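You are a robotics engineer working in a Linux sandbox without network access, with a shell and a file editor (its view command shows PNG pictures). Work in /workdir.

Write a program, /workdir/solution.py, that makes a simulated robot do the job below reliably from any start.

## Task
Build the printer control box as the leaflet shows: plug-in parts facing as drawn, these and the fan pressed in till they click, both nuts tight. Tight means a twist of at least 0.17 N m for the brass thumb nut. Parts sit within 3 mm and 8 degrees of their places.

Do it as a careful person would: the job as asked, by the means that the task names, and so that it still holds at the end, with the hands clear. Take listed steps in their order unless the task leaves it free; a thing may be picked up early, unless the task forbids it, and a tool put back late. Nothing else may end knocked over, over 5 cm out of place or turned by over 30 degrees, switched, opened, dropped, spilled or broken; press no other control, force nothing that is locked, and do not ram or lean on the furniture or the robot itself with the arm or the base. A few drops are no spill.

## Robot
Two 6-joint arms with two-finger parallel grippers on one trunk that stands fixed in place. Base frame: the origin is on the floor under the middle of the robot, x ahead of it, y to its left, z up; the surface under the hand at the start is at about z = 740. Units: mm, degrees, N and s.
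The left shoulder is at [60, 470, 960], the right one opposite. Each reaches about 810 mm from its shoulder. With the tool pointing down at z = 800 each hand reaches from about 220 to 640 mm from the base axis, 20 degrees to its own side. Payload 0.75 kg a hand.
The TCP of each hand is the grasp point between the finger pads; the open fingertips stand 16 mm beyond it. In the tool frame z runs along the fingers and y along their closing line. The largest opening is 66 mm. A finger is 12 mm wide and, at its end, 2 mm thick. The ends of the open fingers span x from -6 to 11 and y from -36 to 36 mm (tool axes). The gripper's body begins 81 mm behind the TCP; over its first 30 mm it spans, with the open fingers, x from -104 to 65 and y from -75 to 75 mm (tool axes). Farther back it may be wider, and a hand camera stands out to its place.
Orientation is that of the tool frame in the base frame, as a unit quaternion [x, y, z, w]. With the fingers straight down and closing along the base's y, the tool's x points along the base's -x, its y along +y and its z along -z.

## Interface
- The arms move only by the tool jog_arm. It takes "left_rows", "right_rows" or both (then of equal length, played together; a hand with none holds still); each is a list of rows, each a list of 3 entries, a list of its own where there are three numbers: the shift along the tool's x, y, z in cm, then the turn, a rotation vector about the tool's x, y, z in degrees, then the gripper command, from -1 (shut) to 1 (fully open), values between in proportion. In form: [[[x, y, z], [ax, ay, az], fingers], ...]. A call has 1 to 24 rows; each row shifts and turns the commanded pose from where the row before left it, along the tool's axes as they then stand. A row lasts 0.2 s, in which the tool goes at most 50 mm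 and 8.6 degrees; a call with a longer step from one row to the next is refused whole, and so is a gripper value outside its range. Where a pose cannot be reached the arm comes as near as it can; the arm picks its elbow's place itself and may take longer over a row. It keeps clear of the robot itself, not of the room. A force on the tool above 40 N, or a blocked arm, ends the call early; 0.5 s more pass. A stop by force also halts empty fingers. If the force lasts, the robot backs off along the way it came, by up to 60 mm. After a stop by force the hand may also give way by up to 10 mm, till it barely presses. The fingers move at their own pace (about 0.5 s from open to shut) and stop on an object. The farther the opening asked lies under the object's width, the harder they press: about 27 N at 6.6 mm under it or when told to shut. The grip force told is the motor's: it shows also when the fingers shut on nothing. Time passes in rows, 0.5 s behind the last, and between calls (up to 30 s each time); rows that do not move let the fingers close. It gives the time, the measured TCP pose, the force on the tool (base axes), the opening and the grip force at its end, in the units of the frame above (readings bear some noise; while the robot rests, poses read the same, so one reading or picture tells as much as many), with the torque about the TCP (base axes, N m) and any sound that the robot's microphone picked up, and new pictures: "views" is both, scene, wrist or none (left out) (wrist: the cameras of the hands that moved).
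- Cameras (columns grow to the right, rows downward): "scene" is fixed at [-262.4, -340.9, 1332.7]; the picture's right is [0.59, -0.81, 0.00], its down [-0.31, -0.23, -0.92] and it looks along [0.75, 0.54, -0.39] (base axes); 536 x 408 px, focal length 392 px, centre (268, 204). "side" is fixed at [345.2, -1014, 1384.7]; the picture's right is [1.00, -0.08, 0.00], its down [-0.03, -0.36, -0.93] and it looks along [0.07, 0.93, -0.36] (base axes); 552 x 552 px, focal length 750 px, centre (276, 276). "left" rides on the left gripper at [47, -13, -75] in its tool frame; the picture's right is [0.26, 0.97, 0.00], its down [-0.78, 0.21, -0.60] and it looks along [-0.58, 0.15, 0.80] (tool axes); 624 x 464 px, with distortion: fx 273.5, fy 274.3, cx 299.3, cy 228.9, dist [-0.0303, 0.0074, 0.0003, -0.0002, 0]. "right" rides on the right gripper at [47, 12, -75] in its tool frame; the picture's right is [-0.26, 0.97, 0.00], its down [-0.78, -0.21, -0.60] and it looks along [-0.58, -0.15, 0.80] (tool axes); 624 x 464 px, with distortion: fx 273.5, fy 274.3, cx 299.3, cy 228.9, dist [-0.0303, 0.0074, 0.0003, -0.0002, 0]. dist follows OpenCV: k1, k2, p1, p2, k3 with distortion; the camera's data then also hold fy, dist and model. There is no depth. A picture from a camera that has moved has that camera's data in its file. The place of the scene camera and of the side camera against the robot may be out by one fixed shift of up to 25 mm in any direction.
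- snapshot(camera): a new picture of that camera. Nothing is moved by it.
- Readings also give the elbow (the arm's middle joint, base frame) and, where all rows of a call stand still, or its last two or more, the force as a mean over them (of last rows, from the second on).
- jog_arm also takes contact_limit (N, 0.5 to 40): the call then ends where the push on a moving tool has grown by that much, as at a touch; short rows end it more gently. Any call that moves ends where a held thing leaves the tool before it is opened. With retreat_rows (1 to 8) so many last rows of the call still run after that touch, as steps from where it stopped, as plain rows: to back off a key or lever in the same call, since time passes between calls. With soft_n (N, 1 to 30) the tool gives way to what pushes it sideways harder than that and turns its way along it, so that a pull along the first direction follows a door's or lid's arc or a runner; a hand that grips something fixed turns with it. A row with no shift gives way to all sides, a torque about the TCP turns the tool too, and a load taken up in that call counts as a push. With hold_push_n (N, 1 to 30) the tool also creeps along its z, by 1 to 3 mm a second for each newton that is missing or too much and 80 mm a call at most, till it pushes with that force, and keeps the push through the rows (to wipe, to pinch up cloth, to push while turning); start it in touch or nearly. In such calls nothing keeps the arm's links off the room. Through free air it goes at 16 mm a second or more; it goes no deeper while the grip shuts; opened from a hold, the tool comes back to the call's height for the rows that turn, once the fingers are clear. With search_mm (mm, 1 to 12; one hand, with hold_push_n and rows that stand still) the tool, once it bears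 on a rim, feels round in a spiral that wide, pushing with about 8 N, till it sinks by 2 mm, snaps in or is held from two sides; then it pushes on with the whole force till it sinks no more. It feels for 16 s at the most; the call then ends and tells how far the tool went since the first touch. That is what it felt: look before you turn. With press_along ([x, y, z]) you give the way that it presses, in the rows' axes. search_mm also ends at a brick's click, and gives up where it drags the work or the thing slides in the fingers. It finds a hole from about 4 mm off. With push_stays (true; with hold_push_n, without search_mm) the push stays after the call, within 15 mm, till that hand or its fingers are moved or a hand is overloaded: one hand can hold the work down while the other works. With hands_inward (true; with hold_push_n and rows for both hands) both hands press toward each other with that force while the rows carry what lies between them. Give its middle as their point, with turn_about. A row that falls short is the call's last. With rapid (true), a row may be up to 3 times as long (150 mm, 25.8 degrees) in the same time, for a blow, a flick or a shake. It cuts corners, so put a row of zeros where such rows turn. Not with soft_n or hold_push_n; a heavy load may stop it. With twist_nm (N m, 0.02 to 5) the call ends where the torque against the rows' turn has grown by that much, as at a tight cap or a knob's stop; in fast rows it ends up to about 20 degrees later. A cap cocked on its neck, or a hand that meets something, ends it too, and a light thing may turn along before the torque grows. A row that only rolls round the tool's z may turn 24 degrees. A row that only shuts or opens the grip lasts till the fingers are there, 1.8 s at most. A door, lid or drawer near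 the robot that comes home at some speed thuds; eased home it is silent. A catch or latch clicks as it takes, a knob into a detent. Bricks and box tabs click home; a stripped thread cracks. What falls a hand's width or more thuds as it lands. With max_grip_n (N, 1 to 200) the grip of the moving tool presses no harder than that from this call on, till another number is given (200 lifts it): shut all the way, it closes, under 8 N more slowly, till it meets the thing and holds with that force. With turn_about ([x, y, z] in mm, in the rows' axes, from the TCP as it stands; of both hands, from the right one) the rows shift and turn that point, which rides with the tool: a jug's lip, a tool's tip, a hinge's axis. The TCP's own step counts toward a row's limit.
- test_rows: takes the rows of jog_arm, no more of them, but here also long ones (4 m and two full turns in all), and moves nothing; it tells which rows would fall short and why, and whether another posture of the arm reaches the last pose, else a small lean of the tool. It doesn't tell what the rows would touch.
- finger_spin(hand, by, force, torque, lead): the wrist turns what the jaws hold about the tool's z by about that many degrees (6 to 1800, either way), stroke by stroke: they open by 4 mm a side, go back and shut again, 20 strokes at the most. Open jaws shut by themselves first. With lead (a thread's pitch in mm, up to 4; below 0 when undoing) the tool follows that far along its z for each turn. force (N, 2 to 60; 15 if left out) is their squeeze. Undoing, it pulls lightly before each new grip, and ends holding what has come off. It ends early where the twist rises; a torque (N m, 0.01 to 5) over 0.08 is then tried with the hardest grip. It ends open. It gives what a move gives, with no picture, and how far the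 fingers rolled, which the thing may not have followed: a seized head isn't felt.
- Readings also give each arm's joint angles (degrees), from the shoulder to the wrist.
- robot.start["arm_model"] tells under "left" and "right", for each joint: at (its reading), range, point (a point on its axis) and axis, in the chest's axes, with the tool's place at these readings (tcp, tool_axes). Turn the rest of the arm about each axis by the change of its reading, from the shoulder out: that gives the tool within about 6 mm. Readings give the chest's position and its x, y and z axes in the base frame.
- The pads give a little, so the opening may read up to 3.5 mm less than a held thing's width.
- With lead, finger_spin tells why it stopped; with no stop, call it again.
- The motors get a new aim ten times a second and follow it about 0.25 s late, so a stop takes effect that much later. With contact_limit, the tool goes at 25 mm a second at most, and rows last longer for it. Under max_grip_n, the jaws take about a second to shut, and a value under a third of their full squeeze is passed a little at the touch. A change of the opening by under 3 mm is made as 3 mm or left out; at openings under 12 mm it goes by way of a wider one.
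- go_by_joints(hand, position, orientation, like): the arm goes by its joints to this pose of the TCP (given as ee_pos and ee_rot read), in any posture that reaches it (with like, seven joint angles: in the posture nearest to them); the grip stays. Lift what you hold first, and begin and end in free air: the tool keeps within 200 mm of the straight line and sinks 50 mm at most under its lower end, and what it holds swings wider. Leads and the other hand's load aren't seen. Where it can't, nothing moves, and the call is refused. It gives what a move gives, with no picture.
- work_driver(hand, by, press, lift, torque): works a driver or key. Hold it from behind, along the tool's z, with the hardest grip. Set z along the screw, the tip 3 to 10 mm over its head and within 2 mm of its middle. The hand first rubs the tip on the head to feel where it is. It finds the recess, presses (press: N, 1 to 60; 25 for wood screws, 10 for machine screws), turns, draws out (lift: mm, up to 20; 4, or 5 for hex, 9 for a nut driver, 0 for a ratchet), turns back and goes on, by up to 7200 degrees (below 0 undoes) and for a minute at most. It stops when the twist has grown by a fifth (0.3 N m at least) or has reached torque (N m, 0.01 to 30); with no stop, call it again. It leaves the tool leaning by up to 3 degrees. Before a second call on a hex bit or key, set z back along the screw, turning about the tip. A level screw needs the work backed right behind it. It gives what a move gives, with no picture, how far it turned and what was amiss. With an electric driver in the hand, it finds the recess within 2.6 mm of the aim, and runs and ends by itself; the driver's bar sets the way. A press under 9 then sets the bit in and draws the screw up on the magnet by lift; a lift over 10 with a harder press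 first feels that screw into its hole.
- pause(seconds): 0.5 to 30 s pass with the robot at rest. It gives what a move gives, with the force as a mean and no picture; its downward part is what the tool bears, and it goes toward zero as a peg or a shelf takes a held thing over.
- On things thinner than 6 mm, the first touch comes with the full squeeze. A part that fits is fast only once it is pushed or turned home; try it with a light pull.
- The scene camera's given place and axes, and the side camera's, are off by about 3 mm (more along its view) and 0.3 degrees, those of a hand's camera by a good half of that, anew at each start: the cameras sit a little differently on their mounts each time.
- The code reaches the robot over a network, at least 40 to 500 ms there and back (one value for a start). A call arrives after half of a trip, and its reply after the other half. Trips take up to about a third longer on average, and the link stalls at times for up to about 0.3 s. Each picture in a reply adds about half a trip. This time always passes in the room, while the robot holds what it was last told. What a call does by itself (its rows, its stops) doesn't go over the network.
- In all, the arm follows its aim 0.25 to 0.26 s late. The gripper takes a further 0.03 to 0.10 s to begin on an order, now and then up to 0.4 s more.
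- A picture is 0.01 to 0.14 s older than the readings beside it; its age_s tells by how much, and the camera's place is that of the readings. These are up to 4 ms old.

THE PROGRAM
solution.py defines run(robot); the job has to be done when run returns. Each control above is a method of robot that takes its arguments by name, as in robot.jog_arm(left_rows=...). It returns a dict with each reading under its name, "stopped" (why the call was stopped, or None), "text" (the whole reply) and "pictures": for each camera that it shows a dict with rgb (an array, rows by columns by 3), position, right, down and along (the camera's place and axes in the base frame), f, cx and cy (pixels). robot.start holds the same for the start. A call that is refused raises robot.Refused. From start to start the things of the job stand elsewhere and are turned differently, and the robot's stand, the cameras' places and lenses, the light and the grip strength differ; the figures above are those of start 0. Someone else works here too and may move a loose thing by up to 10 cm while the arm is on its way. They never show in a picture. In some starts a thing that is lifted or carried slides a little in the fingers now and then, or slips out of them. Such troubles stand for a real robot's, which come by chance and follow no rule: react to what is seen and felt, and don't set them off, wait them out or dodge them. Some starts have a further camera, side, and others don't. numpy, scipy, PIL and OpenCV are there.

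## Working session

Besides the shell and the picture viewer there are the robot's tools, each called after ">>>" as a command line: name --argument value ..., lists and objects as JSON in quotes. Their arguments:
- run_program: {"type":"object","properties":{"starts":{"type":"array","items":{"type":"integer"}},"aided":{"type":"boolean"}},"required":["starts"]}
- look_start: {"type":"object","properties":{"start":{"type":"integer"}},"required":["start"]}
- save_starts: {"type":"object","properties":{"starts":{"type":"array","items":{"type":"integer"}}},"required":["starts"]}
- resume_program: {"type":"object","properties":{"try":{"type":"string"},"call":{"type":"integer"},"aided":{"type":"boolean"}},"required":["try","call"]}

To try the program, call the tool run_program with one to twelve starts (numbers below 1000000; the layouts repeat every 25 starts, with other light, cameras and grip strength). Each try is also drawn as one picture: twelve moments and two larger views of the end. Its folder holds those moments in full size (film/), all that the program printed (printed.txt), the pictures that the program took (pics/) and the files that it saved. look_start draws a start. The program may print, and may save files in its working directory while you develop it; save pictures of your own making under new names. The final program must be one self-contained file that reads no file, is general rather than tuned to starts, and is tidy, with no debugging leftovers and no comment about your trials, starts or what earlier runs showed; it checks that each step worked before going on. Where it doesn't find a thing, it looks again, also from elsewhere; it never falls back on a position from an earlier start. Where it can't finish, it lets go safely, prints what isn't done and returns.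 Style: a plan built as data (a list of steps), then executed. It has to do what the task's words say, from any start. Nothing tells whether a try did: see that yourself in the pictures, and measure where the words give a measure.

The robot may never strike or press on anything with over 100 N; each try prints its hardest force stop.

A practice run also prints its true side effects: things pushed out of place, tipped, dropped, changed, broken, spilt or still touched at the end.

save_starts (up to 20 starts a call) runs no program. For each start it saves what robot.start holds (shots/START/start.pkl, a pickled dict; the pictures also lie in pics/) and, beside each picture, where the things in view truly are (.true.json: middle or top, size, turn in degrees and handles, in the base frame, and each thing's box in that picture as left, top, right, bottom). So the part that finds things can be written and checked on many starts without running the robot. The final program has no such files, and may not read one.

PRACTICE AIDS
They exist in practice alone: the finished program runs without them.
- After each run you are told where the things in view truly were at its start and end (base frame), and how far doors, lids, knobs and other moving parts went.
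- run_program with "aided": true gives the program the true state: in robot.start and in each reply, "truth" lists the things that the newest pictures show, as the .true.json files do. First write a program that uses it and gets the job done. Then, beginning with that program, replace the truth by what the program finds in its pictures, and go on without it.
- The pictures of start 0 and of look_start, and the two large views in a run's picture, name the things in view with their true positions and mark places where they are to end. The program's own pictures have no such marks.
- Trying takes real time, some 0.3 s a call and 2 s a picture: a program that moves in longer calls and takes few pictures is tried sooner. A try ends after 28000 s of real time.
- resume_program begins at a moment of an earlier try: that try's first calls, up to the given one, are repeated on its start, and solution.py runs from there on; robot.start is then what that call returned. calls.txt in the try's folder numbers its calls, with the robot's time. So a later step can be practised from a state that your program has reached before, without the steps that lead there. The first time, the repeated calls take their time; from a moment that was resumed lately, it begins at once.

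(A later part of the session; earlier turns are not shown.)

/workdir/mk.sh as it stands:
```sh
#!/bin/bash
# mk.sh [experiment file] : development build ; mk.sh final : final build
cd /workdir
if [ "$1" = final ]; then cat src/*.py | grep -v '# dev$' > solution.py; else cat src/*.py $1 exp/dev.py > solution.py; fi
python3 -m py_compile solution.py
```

>>> run_program --starts '[12,13,14,15,16,17,18,19,20,21]'

```text
start 12: the program ran to its end; ended at 2654 s after 1766 calls; force stops 0; side effects: none; picture: runs/027_start12/film.png
truly, at the start (base frame, mm): main board middle [518.0, 415.0, 767.0], turned -90.0 degrees; case hood middle [528.0, -184.0, 768.0], turned -102.0 degrees; motor driver middle [481.0, 512.0, 756.0], turned -1.0 degrees; motor driver middle [552.0, 278.0, 748.0], turned 11.0 degrees; motor driver middle [542.0, 518.0, 756.0], turned -92.0 degrees; motor driver middle [367.0, 496.0, 748.0], turned -16.0 degrees; red blade fuse middle [437.0, 432.0, 751.0], turned -111.0 degrees; blue blade fuse middle [368.0, 350.0, 746.0], turned 118.0 degrees; green terminal plug middle [386.0, -6.0, 750.0], turned -40.0 degrees; orange terminal plug middle [413.0, 25.0, 754.0], turned 154.0 degrees; radio module middle [417.0, 313.0, 762.0], turned -90.0 degrees; case fan middle [417.0, -86.0, 758.0], turned -99.0 degrees; brass thumb nut middle [408.0, -140.0, 755.0], turned -99.0 degrees; brass thumb nut middle [376.0, -175.0, 755.0], turned -108.0 degrees; hood board middle [482.0, -93.0, 747.0], turned -99.0 degrees; module board middle [478.0, 415.0, 748.0], turned -90.0 degrees
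truly, at the end (base frame, mm): main board middle [501.0, 155.0, 763.0], turned -89.0 degrees; case hood middle [501.0, 155.0, 778.0], turned -88.0 degrees; green terminal plug middle [467.0, 146.0, 765.0], turned -89.0 degrees; case fan middle [501.0, 155.0, 799.0], turned 1.0 degrees; brass thumb nut middle [499.0, 238.0, 796.0], turned 139.0 degrees; brass thumb nut middle [503.0, 72.0, 796.0], turned 84.0 degrees; module board middle [484.0, 415.0, 748.0], turned -89.0 degrees; control case middle [501.0, 155.0, 769.0], turned -89.0 degrees
Trying again to plug the red fuse into socket 10A, as the left arm was stopped on its way.
Trying again to plug the red fuse into socket 10A, as the red fuse slipped out of the fingers.
Trying again to plug the blue fuse into socket 15A, as the blue fuse was not gripped.
Trying again to plug the blue fuse into socket 15A, as the blue fuse was not where it had been.
The control box is built.

start 13: the program ran to its end; ended at 2216 s after 1461 calls; force stops 0; side effects: none; picture: runs/027_start13/film.png
truly, at the start (base frame, mm): main board middle [634.0, 380.0, 767.0], turned 12.0 degrees; case hood middle [645.0, -229.0, 767.0], turned -121.0 degrees; motor driver middle [480.0, 425.0, 756.0], turned 33.0 degrees; motor driver middle [566.0, 264.0, 756.0], turned -32.0 degrees; motor driver middle [585.0, 472.0, 756.0], turned -148.0 degrees; motor driver middle [518.0, 365.0, 758.0], turned -90.0 degrees; red blade fuse middle [563.0, 224.0, 743.0], turned -57.0 degrees; blue blade fuse middle [468.0, 281.0, 746.0], turned -180.0 degrees; green terminal plug middle [592.0, -81.0, 754.0], turned -174.0 degrees; orange terminal plug middle [482.0, -43.0, 754.0], turned 171.0 degrees; radio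 module middle [517.0, 263.0, 762.0], turned -90.0 degrees; case fan middle [513.0, -143.0, 758.0], turned -92.0 degrees; brass thumb nut middle [511.0, -198.0, 755.0], turned -92.0 degrees; brass thumb nut middle [510.0, -244.0, 755.0], turned -92.0 degrees; hood board middle [579.0, -142.0, 747.0], turned -92.0 degrees
truly, at the end (base frame, mm): main board middle [451.0, 115.0, 763.0], turned -90.0 degrees; case hood middle [645.0, -229.0, 767.0], turned -121.0 degrees; motor driver middle [483.0, 101.0, 765.0], turned -90.0 degrees; motor driver middle [483.0, 129.0, 765.0], turned -90.0 degrees; motor driver middle [483.0, 73.0, 765.0], turned -88.0 degrees; motor driver middle [482.0, 157.0, 765.0], turned -89.0 degrees; red blade fuse middle [418.0, 163.0, 764.0], turned 90.0 degrees; blue blade fuse middle [419.0, 139.0, 764.0], turned 90.0 degrees; green terminal plug middle [417.0, 107.0, 765.0], turned -91.0 degrees; orange terminal plug middle [417.0, 73.0, 765.0], turned -90.0 degrees; radio module middle [450.0, 160.0, 768.0], turned -89.0 degrees; case fan middle [513.0, -142.0, 758.0], turned -92.0 degrees; brass thumb nut middle [511.0, -197.0, 755.0], turned -92.0 degrees; brass thumb nut middle [510.0, -243.0, 755.0], turned -92.0 degrees; module board middle [586.0, 365.0, 748.0], turned -88.0 degrees; control case middle [451.0, 115.0, 769.0], turned -90.0 degrees
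Trying again to draw the case within reach, as the red fuse was not gripped.
Trying again to plug the driver into socket Y, as the driver was not where it had been.
Trying again to plug the blue fuse into socket 15A, as the blue fuse was not gripped.
Trying again to plug the blue fuse into socket 15A, as the blue fuse was not where it had been.
Trying again to put the hood on, as no hand could get a grip on the hood.
Trying again to put the hood on, as no hand could get a grip on the hood.
Trying again to put the hood on, as no hand could get a grip on the hood.
Trying again to put the hood on, as no hand could get a grip on the hood.
Trying again to put the hood on, as no hand could get a grip on the hood.
Trying again to put the hood on, as no hand could get a grip on the hood.
Trying again to put the hood on, as no hand could get a grip on the hood.
Stopped, as no hand could get a grip on the hood. Not done: put the hood on; set a nut on the left stud; screw the left nut tight; set a nut on the right stud; screw the right nut tight; press the fan into the hood; slide the box back to its place.

start 14: the program ran to its end; ended at 2496 s after 2066 calls; force stops 0; side effects: none; picture: runs/027_start14/film.png
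truly, at the start (base frame, mm): main board middle [496.0, 480.0, 765.0], turned -178.0 degrees; case hood middle [487.0, -137.0, 769.0], turned -110.0 degrees; motor driver middle [368.0, 514.0, 758.0], turned -90.0 degrees; motor driver middle [368.0, 481.0, 758.0], turned -90.0 degrees; motor driver middle [346.0, 409.0, 756.0], turned -83.0 degrees; motor driver middle [483.0, 293.0, 756.0], turned -77.0 degrees; red blade fuse middle [447.0, 285.0, 748.0], turned -101.0 degrees; blue blade fuse middle [308.0, 314.0, 743.0], turned -179.0 degrees; green terminal plug middle [396.0, 0.0, 754.0], turned 103.0 degrees; orange terminal plug middle [341.0, 30.0, 754.0], turned 74.0 degrees; radio module middle [367.0, 313.0, 762.0], turned -90.0 degrees; case fan middle [362.0, -98.0, 758.0], turned -90.0 degrees; brass thumb nut middle [362.0, -153.0, 755.0], turned -90.0 degrees; brass thumb nut middle [362.0, -199.0, 755.0], turned -90.0 degrees; module board middle [428.0, 415.0, 748.0], turned -90.0 degrees; hood board middle [428.0, -95.0, 747.0], turned -90.0 degrees
truly, at the end (base frame, mm): main board middle [342.0, 162.0, 763.0], turned -90.0 degrees; case hood middle [487.0, -138.0, 769.0], turned -110.0 degrees; motor driver middle [374.0, 175.0, 765.0], turned -90.0 degrees; motor driver middle [375.0, 203.0, 765.0], turned -90.0 degrees; motor driver middle [374.0, 119.0, 765.0], turned -91.0 degrees; motor driver middle [374.0, 147.0, 765.0], turned -90.0 degrees; red blade fuse middle [311.0, 210.0, 764.0], turned 89.0 degrees; blue blade fuse middle [310.0, 185.0, 764.0], turned 90.0 degrees; green terminal plug middle [389.0, -3.0, 754.0], turned -1.0 degrees; orange terminal plug middle [345.0, 38.0, 746.0], turned -5.0 degrees; radio module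 middle [342.0, 207.0, 768.0], turned -91.0 degrees; case fan middle [361.0, -100.0, 758.0], turned -90.0 degrees; brass thumb nut middle [362.0, -155.0, 755.0], turned -90.0 degrees; brass thumb nut middle [362.0, -201.0, 755.0], turned -89.0 degrees; module board middle [428.0, 415.0, 748.0], turned -90.0 degrees; control case middle [342.0, 162.0, 769.0], turned -90.0 degrees
Trying again to plug the green plug into socket POWER, as the green plug was not where it had been.
Trying again to plug the green plug into socket POWER, as the green plug was not where it had been.
Trying again to plug the green plug into socket POWER, as the green plug could not be turned the right way up.
Trying again to plug the green plug into socket POWER, as the green plug could not be turned the right way up.
Trying again to plug the green plug into socket POWER, as the green plug could not be turned the right way up.
Trying again to plug the green plug into socket POWER, as the green plug could not be turned the right way up.
Trying again to plug the green plug into socket POWER, as the green plug could not be turned the right way up.
Stopped, as the green plug could not be turned the right way up. Not done: plug the green plug into socket POWER; plug the orange plug into socket HEAT; put the hood on; set a nut on the left stud; screw the left nut tight; set a nut on the right stud; screw the right nut tight; press the fan into the hood; slide the box back to its place.

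start 15: the program ran to its end; ended at 2357 s after 1611 calls; force stops 0; side effects: none; picture: runs/027_start15/film.png
truly, at the start (base frame, mm): main board middle [527.0, 352.0, 767.0], turned -87.0 degrees; case hood middle [519.0, -157.0, 769.0], turned -96.0 degrees; motor driver middle [451.0, 400.0, 756.0], turned -173.0 degrees; motor driver middle [357.0, 270.0, 749.0], turned -174.0 degrees; motor driver middle [445.0, 245.0, 756.0], turned -62.0 degrees; motor driver middle [481.0, 459.0, 756.0], turned -64.0 degrees; red blade fuse middle [380.0, 423.0, 751.0], turned -145.0 degrees; blue blade fuse middle [542.0, 251.0, 751.0], turned 136.0 degrees; green terminal plug middle [387.0, -13.0, 749.0], turned 30.0 degrees; orange terminal plug middle [528.0, -41.0, 754.0], turned 22.0 degrees; radio module middle [415.0, 253.0, 762.0], turned -88.0 degrees; case fan middle [417.0, -149.0, 758.0], turned -96.0 degrees; brass thumb nut middle [420.0, -227.0, 755.0], turned 125.0 degrees; brass thumb nut middle [375.0, -242.0, 755.0], turned 83.0 degrees; module board middle [473.0, 357.0, 748.0], turned -88.0 degrees; control case middle [508.0, 110.0, 769.0], turned -90.0 degrees
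truly, at the end (base frame, mm): main board middle [348.0, 112.0, 763.0], turned -90.0 degrees; case hood middle [519.0, -157.0, 769.0], turned -96.0 degrees; motor driver middle [380.0, 125.0, 765.0], turned -91.0 degrees; motor driver middle [380.0, 69.0, 765.0], turned -90.0 degrees; motor driver middle [380.0, 153.0, 765.0], turned -90.0 degrees; motor driver middle [380.0, 97.0, 765.0], turned -90.0 degrees; red blade fuse middle [316.0, 160.0, 764.0], turned 89.0 degrees; blue blade fuse middle [316.0, 136.0, 764.0], turned 89.0 degrees; green terminal plug middle [314.0, 104.0, 765.0], turned -90.0 degrees; orange terminal plug middle [528.0, -41.0, 754.0], turned 25.0 degrees; radio module middle [348.0, 157.0, 769.0], turned -90.0 degrees; case fan middle [417.0, -149.0, 758.0], turned -96.0 degrees; brass thumb nut middle [420.0, -227.0, 755.0], turned 125.0 degrees; brass thumb nut middle [375.0, -242.0, 755.0], turned 83.0 degrees; module board middle [475.0, 358.0, 748.0], turned -88.0 degrees; control case middle [349.0, 111.0, 769.0], turned -90.0 degrees
Trying again to plug the blue fuse into socket 15A, as the blue fuse slipped out of the fingers.
Trying again to plug the orange plug into socket HEAT, as no hand could get a grip on the orange plug.
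Trying again to plug the orange plug into socket HEAT, as no hand could get a grip on the orange plug.
Trying again to plug the orange plug into socket HEAT, as no hand could get a grip on the orange plug.
Trying again to plug the orange plug into socket HEAT, as no hand could get a grip on the orange plug.
Trying again to plug the orange plug into socket HEAT, as no hand could get a grip on the orange plug.
Trying again to plug the orange plug into socket HEAT, as no hand could get a grip on the orange plug.
Trying again to plug the orange plug into socket HEAT, as no hand could get a grip on the orange plug.
Stopped, as no hand could get a grip on the orange plug. Not done: plug the orange plug into socket HEAT; put the hood on; set a nut on the left stud; screw the left nut tight; set a nut on the right stud; screw the right nut tight; press the fan into the hood; slide the box back to its place.

start 16: the program ran to its end; ended at 2340 s after 1821 calls; force stops 0; side effects: none; picture: runs/027_start16/film.png
truly, at the start (base frame, mm): main board middle [568.0, 408.0, 763.0], turned -130.0 degrees; case hood middle [576.0, -231.0, 769.0], turned -97.0 degrees; motor driver middle [548.0, 249.0, 756.0], turned 81.0 degrees; motor driver middle [432.0, 318.0, 756.0], turned 170.0 degrees; motor driver middle [496.0, 166.0, 750.0], turned -88.0 degrees; motor driver middle [420.0, 203.0, 756.0], turned 48.0 degrees; red blade fuse middle [506.0, 292.0, 751.0], turned 49.0 degrees; blue blade fuse middle [484.0, 235.0, 751.0], turned 114.0 degrees; green terminal plug middle [538.0, -84.0, 746.0], turned -107.0 degrees; orange terminal plug middle [486.0, -274.0, 754.0], turned 161.0 degrees; radio module middle [458.0, 211.0, 762.0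], turned -86.0 degrees; case fan middle [475.0, -220.0, 758.0], turned -97.0 degrees; brass thumb nut middle [445.0, -123.0, 750.0], turned 8.0 degrees; brass thumb nut middle [419.0, -290.0, 752.0], turned -93.0 degrees; control case middle [558.0, 60.0, 769.0], turned -90.0 degrees; hood board middle [541.0, -226.0, 747.0], turned -97.0 degrees
truly, at the end (base frame, mm): main board middle [552.0, 53.0, 763.0], turned -90.0 degrees; case hood middle [553.0, 54.0, 778.0], turned -90.0 degrees; motor driver middle [584.0, 39.0, 765.0], turned -90.0 degrees; motor driver middle [584.0, 11.0, 765.0], turned -90.0 degrees; motor driver middle [584.0, 67.0, 765.0], turned -90.0 degrees; motor driver middle [584.0, 95.0, 765.0], turned -90.0 degrees; red blade fuse middle [520.0, 101.0, 764.0], turned 90.0 degrees; blue blade fuse middle [520.0, 77.0, 764.0], turned 90.0 degrees; green terminal plug middle [518.0, 45.0, 765.0], turned -90.0 degrees; orange terminal plug middle [518.0, 11.0, 766.0], turned -90.0 degrees; case fan middle [553.0, 54.0, 799.0], turned 0.0 degrees; brass thumb nut middle [552.0, 136.0, 796.0], turned 21.0 degrees; brass thumb nut middle [552.0, -30.0, 796.0], turned -173.0 degrees; module board middle [512.0, 317.0, 748.0], turned -86.0 degrees; hood board middle [541.0, -226.0, 747.0], turned -97.0 degrees
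The control box is built.

start 17: the program ran to its end; ended at 2507 s after 1765 calls; force stops 0; side effects: none; picture: runs/027_start17/film.png
truly, at the start (base frame, mm): main board middle [482.0, 445.0, 767.0], turned -99.0 degrees; case hood middle [475.0, -101.0, 769.0], turned -93.0 degrees; motor driver middle [372.0, 483.0, 756.0], turned -149.0 degrees; motor driver middle [411.0, 356.0, 756.0], turned 71.0 degrees; motor driver middle [363.0, 441.0, 756.0], turned 93.0 degrees; motor driver middle [416.0, 282.0, 748.0], turned -141.0 degrees; red blade fuse middle [331.0, 333.0, 746.0], turned -99.0 degrees; blue blade fuse middle [471.0, 333.0, 751.0], turned -41.0 degrees; green terminal plug middle [346.0, 4.0, 754.0], turned -156.0 degrees; orange terminal plug middle [390.0, 17.0, 754.0], turned -20.0 degrees; radio module middle [366.0, 360.0, 762.0], turned -99.0 degrees; case fan middle [373.0, -99.0, 758.0], turned -93.0 degrees; brass thumb nut middle [371.0, -154.0, 755.0], turned -93.0 degrees; brass thumb nut middle [369.0, -200.0, 755.0], turned -93.0 degrees; module board middle [443.0, 451.0, 748.0], turned -99.0 degrees; control case middle [458.0, 160.0, 769.0], turned -90.0 degrees
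truly, at the end (base frame, mm): main board middle [452.0, 156.0, 763.0], turned -90.0 degrees; case hood middle [452.0, 157.0, 778.0], turned -90.0 degrees; motor driver middle [484.0, 114.0, 765.0], turned -90.0 degrees; motor driver middle [484.0, 170.0, 765.0], turned -90.0 degrees; motor driver middle [484.0, 142.0, 765.0], turned -90.0 degrees; motor driver middle [484.0, 198.0, 765.0], turned -90.0 degrees; red blade fuse middle [420.0, 204.0, 764.0], turned 90.0 degrees; blue blade fuse middle [420.0, 180.0, 764.0], turned 90.0 degrees; radio module middle [452.0, 201.0, 769.0], turned -91.0 degrees; case fan middle [452.0, 157.0, 799.0], turned 0.0 degrees; brass thumb nut middle [452.0, 240.0, 796.0], turned 127.0 degrees; brass thumb nut middle [452.0, 74.0, 796.0], turned 34.0 degrees; module board middle [446.0, 450.0, 748.0], turned -99.0 degrees; control case middle [452.0, 157.0, 769.0], turned -90.0 degrees; hood board middle [439.0, -100.0, 747.0], turned -93.0 degrees
Trying again to plug the radio into socket RADIO, as the radio was not where it had been.
The control box is built.

start 18: the program ran to its end; ended at 2664 s after 1871 calls; force stops 0; side effects: none; picture: runs/027_start18/film.png
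truly, at the start (base frame, mm): main board middle [580.0, 296.0, 767.0], turned -19.0 degrees; case hood middle [586.0, -162.0, 769.0], turned 121.0 degrees; motor driver middle [423.0, 427.0, 751.0], turned 92.0 degrees; motor driver middle [544.0, 394.0, 756.0], turned -151.0 degrees; motor driver middle [427.0, 194.0, 756.0], turned 123.0 degrees; motor driver middle [545.0, 196.0, 756.0], turned 152.0 degrees; red blade fuse middle [435.0, 287.0, 751.0], turned 17.0 degrees; blue blade fuse middle [513.0, 186.0, 751.0], turned -32.0 degrees; green terminal plug middle [462.0, -100.0, 758.0], turned -90.0 degrees; orange terminal plug middle [406.0, -85.0, 746.0], turned 160.0 degrees; radio module middle [463.0, 198.0, 762.0], turned -92.0 degrees; case fan middle [417.0, -199.0, 755.0], turned 4.0 degrees; brass thumb nut middle [441.0, -274.0, 755.0], turned -53.0 degrees; brass thumb nut middle [419.0, -140.0, 749.0], turned -129.0 degrees; module board middle [527.0, 298.0, 748.0], turned -92.0 degrees; control case middle [558.0, 60.0, 769.0], turned -90.0 degrees
truly, at the end (base frame, mm): main board middle [550.0, 53.0, 763.0], turned -90.0 degrees; case hood middle [549.0, 53.0, 778.0], turned 89.0 degrees; motor driver middle [582.0, 67.0, 765.0], turned -90.0 degrees; motor driver middle [581.0, 11.0, 765.0], turned -91.0 degrees; motor driver middle [582.0, 95.0, 765.0], turned -90.0 degrees; motor driver middle [582.0, 39.0, 765.0], turned -90.0 degrees; red blade fuse middle [518.0, 101.0, 764.0], turned 90.0 degrees; blue blade fuse middle [518.0, 77.0, 765.0], turned 89.0 degrees; green terminal plug middle [516.0, 45.0, 765.0], turned -90.0 degrees; orange terminal plug middle [515.0, 11.0, 766.0], turned -90.0 degrees; radio module middle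 [549.0, 98.0, 768.0], turned -89.0 degrees; case fan middle [549.0, 53.0, 799.0], turned -90.0 degrees; brass thumb nut middle [550.0, 136.0, 796.0], turned 127.0 degrees; brass thumb nut middle [549.0, -30.0, 796.0], turned 49.0 degrees; module board middle [528.0, 298.0, 748.0], turned -92.0 degrees; hood board middle [530.0, -192.0, 747.0], turned -90.0 degrees
Trying again to plug the driver into socket Y, as the driver was not where it had been.
The control box is built.

start 19: the program ran to its end; ended at 4438 s after 2578 calls; force stops 0; side effects: none; picture: runs/027_start19/film.png
truly, at the start (base frame, mm): main board middle [533.0, 413.0, 767.0], turned -94.0 degrees; case hood middle [503.0, -128.0, 769.0], turned -89.0 degrees; motor driver middle [452.0, 412.0, 756.0], turned 101.0 degrees; motor driver middle [391.0, 444.0, 756.0], turned -91.0 degrees; motor driver middle [355.0, 388.0, 749.0], turned -179.0 degrees; motor driver middle [373.0, 259.0, 752.0], turned 140.0 degrees; red blade fuse middle [478.0, 243.0, 746.0], turned -97.0 degrees; blue blade fuse middle [368.0, 295.0, 743.0], turned 156.0 degrees; green terminal plug middle [411.0, -12.0, 754.0], turned -29.0 degrees; orange terminal plug middle [376.0, -33.0, 754.0], turned 165.0 degrees; radio module middle [422.0, 277.0, 762.0], turned -91.0 degrees; case fan middle [370.0, -107.0, 758.0], turned 9.0 degrees; brass thumb nut middle [402.0, -189.0, 755.0], turned -89.0 degrees; brass thumb nut middle [403.0, -235.0, 755.0], turned -89.0 degrees; module board middle [485.0, 378.0, 748.0], turned -91.0 degrees; hood board middle [467.0, -129.0, 747.0], turned -89.0 degrees
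truly, at the end (base frame, mm): main board middle [351.0, 111.0, 763.0], turned -90.0 degrees; case hood middle [503.0, -128.0, 769.0], turned -89.0 degrees; red blade fuse middle [480.0, 233.0, 746.0], turned -94.0 degrees; blue blade fuse middle [368.0, 295.0, 743.0], turned 156.0 degrees; case fan middle [370.0, -107.0, 758.0], turned 9.0 degrees; brass thumb nut middle [402.0, -189.0, 755.0], turned -89.0 degrees; brass thumb nut middle [403.0, -235.0, 755.0], turned -89.0 degrees; module board middle [493.0, 371.0, 748.0], turned -91.0 degrees; control case middle [352.0, 111.0, 769.0], turned -90.0 degrees; hood board middle [467.0, -129.0, 747.0], turned -89.0 degrees
Trying again to plug the radio into socket RADIO, as the radio did not click.
Trying again to plug the radio into socket RADIO, as no radio was found.
Trying again to plug the radio into socket RADIO, as the radio was not where it had been.
Trying again to plug the radio into socket RADIO, as no radio was found.
Trying again to plug the radio into socket RADIO, as the radio was not where it had been.
Trying again to plug the radio into socket RADIO, as no radio was found.
Trying again to plug the radio into socket RADIO, as no radio was found.
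Stopped, as no radio was found. Not done: plug the radio into socket RADIO; plug the red fuse into socket 10A; plug the blue fuse into socket 15A; plug the green plug into socket POWER; plug the orange plug into socket HEAT; put the hood on; set a nut on the left stud; screw the left nut tight; set a nut on the right stud; screw the right nut tight; press the fan into the hood; slide the box back to its place.

start 20: the program ran to its end; ended at 2405 s after 1608 calls; force stops 0; side effects: none; picture: runs/027_start20/film.png
truly, at the start (base frame, mm): main board middle [593.0, 256.0, 766.0], turned -60.0 degrees; case hood middle [582.0, -201.0, 769.0], turned -102.0 degrees; motor driver middle [495.0, 412.0, 756.0], turned -21.0 degrees; motor driver middle [586.0, 393.0, 756.0], turned 100.0 degrees; motor driver middle [406.0, 316.0, 750.0], turned 154.0 degrees; motor driver middle [536.0, 378.0, 756.0], turned 35.0 degrees; red blade fuse middle [419.0, 234.0, 747.0], turned 176.0 degrees; blue blade fuse middle [394.0, 392.0, 743.0], turned 161.0 degrees; green terminal plug middle [472.0, -115.0, 754.0], turned 41.0 degrees; orange terminal plug middle [415.0, -256.0, 750.0], turned 177.0 degrees; radio module middle [467.0, 213.0, 762.0], turned -90.0 degrees; case fan middle [457.0, -214.0, 758.0], turned -53.0 degrees; brass thumb nut middle [426.0, -64.0, 747.0], turned 65.0 degrees; brass thumb nut middle [461.0, -282.0, 755.0], turned -102.0 degrees; hood board middle [547.0, -194.0, 747.0], turned -102.0 degrees; control case middle [558.0, 60.0, 769.0], turned -90.0 degrees
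truly, at the end (base frame, mm): main board middle [550.0, 52.0, 763.0], turned -90.0 degrees; case hood middle [549.0, 52.0, 778.0], turned -90.0 degrees; case fan middle [549.0, 52.0, 799.0], turned -90.0 degrees; brass thumb nut middle [549.0, 135.0, 796.0], turned -158.0 degrees; brass thumb nut middle [550.0, -31.0, 796.0], turned 49.0 degrees; module board middle [529.0, 315.0, 748.0], turned -90.0 degrees; hood board middle [547.0, -194.0, 747.0], turned -102.0 degrees
Trying again to plug the red fuse into socket 10A, as the red fuse was not gripped.
The control box is built.

start 21: the program ran to its end; ended at 2558 s after 1791 calls; force stops 0; side effects: none; picture: runs/027_start21/film.png
truly, at the start (base frame, mm): main board middle [592.0, 457.0, 763.0], turned 125.0 degrees; case hood middle [595.0, -67.0, 768.0], turned 175.0 degrees; motor driver middle [541.0, 232.0, 752.0], turned -106.0 degrees; motor driver middle [450.0, 314.0, 756.0], turned -72.0 degrees; motor driver middle [431.0, 455.0, 756.0], turned -167.0 degrees; motor driver middle [413.0, 276.0, 750.0], turned -128.0 degrees; red blade fuse middle [595.0, 274.0, 751.0], turned 98.0 degrees; blue blade fuse middle [487.0, 378.0, 751.0], turned 42.0 degrees; green terminal plug middle [510.0, -188.0, 754.0], turned -47.0 degrees; orange terminal plug middle [520.0, -228.0, 754.0], turned -64.0 degrees; radio module middle [467.0, 263.0, 762.0], turned -90.0 degrees; case fan middle [580.0, -187.0, 758.0], turned 74.0 degrees; brass thumb nut middle [419.0, -186.0, 749.0], turned 144.0 degrees; brass thumb nut middle [414.0, -42.0, 752.0], turned -85.0 degrees; module board middle [528.0, 365.0, 748.0], turned -90.0 degrees; control case middle [558.0, 110.0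, 769.0], turned -90.0 degrees
truly, at the end (base frame, mm): main board middle [552.0, 103.0, 763.0], turned -91.0 degrees; case hood middle [551.0, 103.0, 778.0], turned -90.0 degrees; green terminal plug middle [517.0, 95.0, 765.0], turned -90.0 degrees; case fan middle [551.0, 103.0, 799.0], turned 0.0 degrees; brass thumb nut middle [551.0, 19.0, 796.0], turned 35.0 degrees; brass thumb nut middle [552.0, 185.0, 796.0], turned -70.0 degrees; module board middle [528.0, 366.0, 748.0], turned -90.0 degrees
Trying again to set a nut on the left stud, as the nut was not where it had been.
Trying again to set a nut on the right stud, as the nut was not where it had been.
The control box is built.
```

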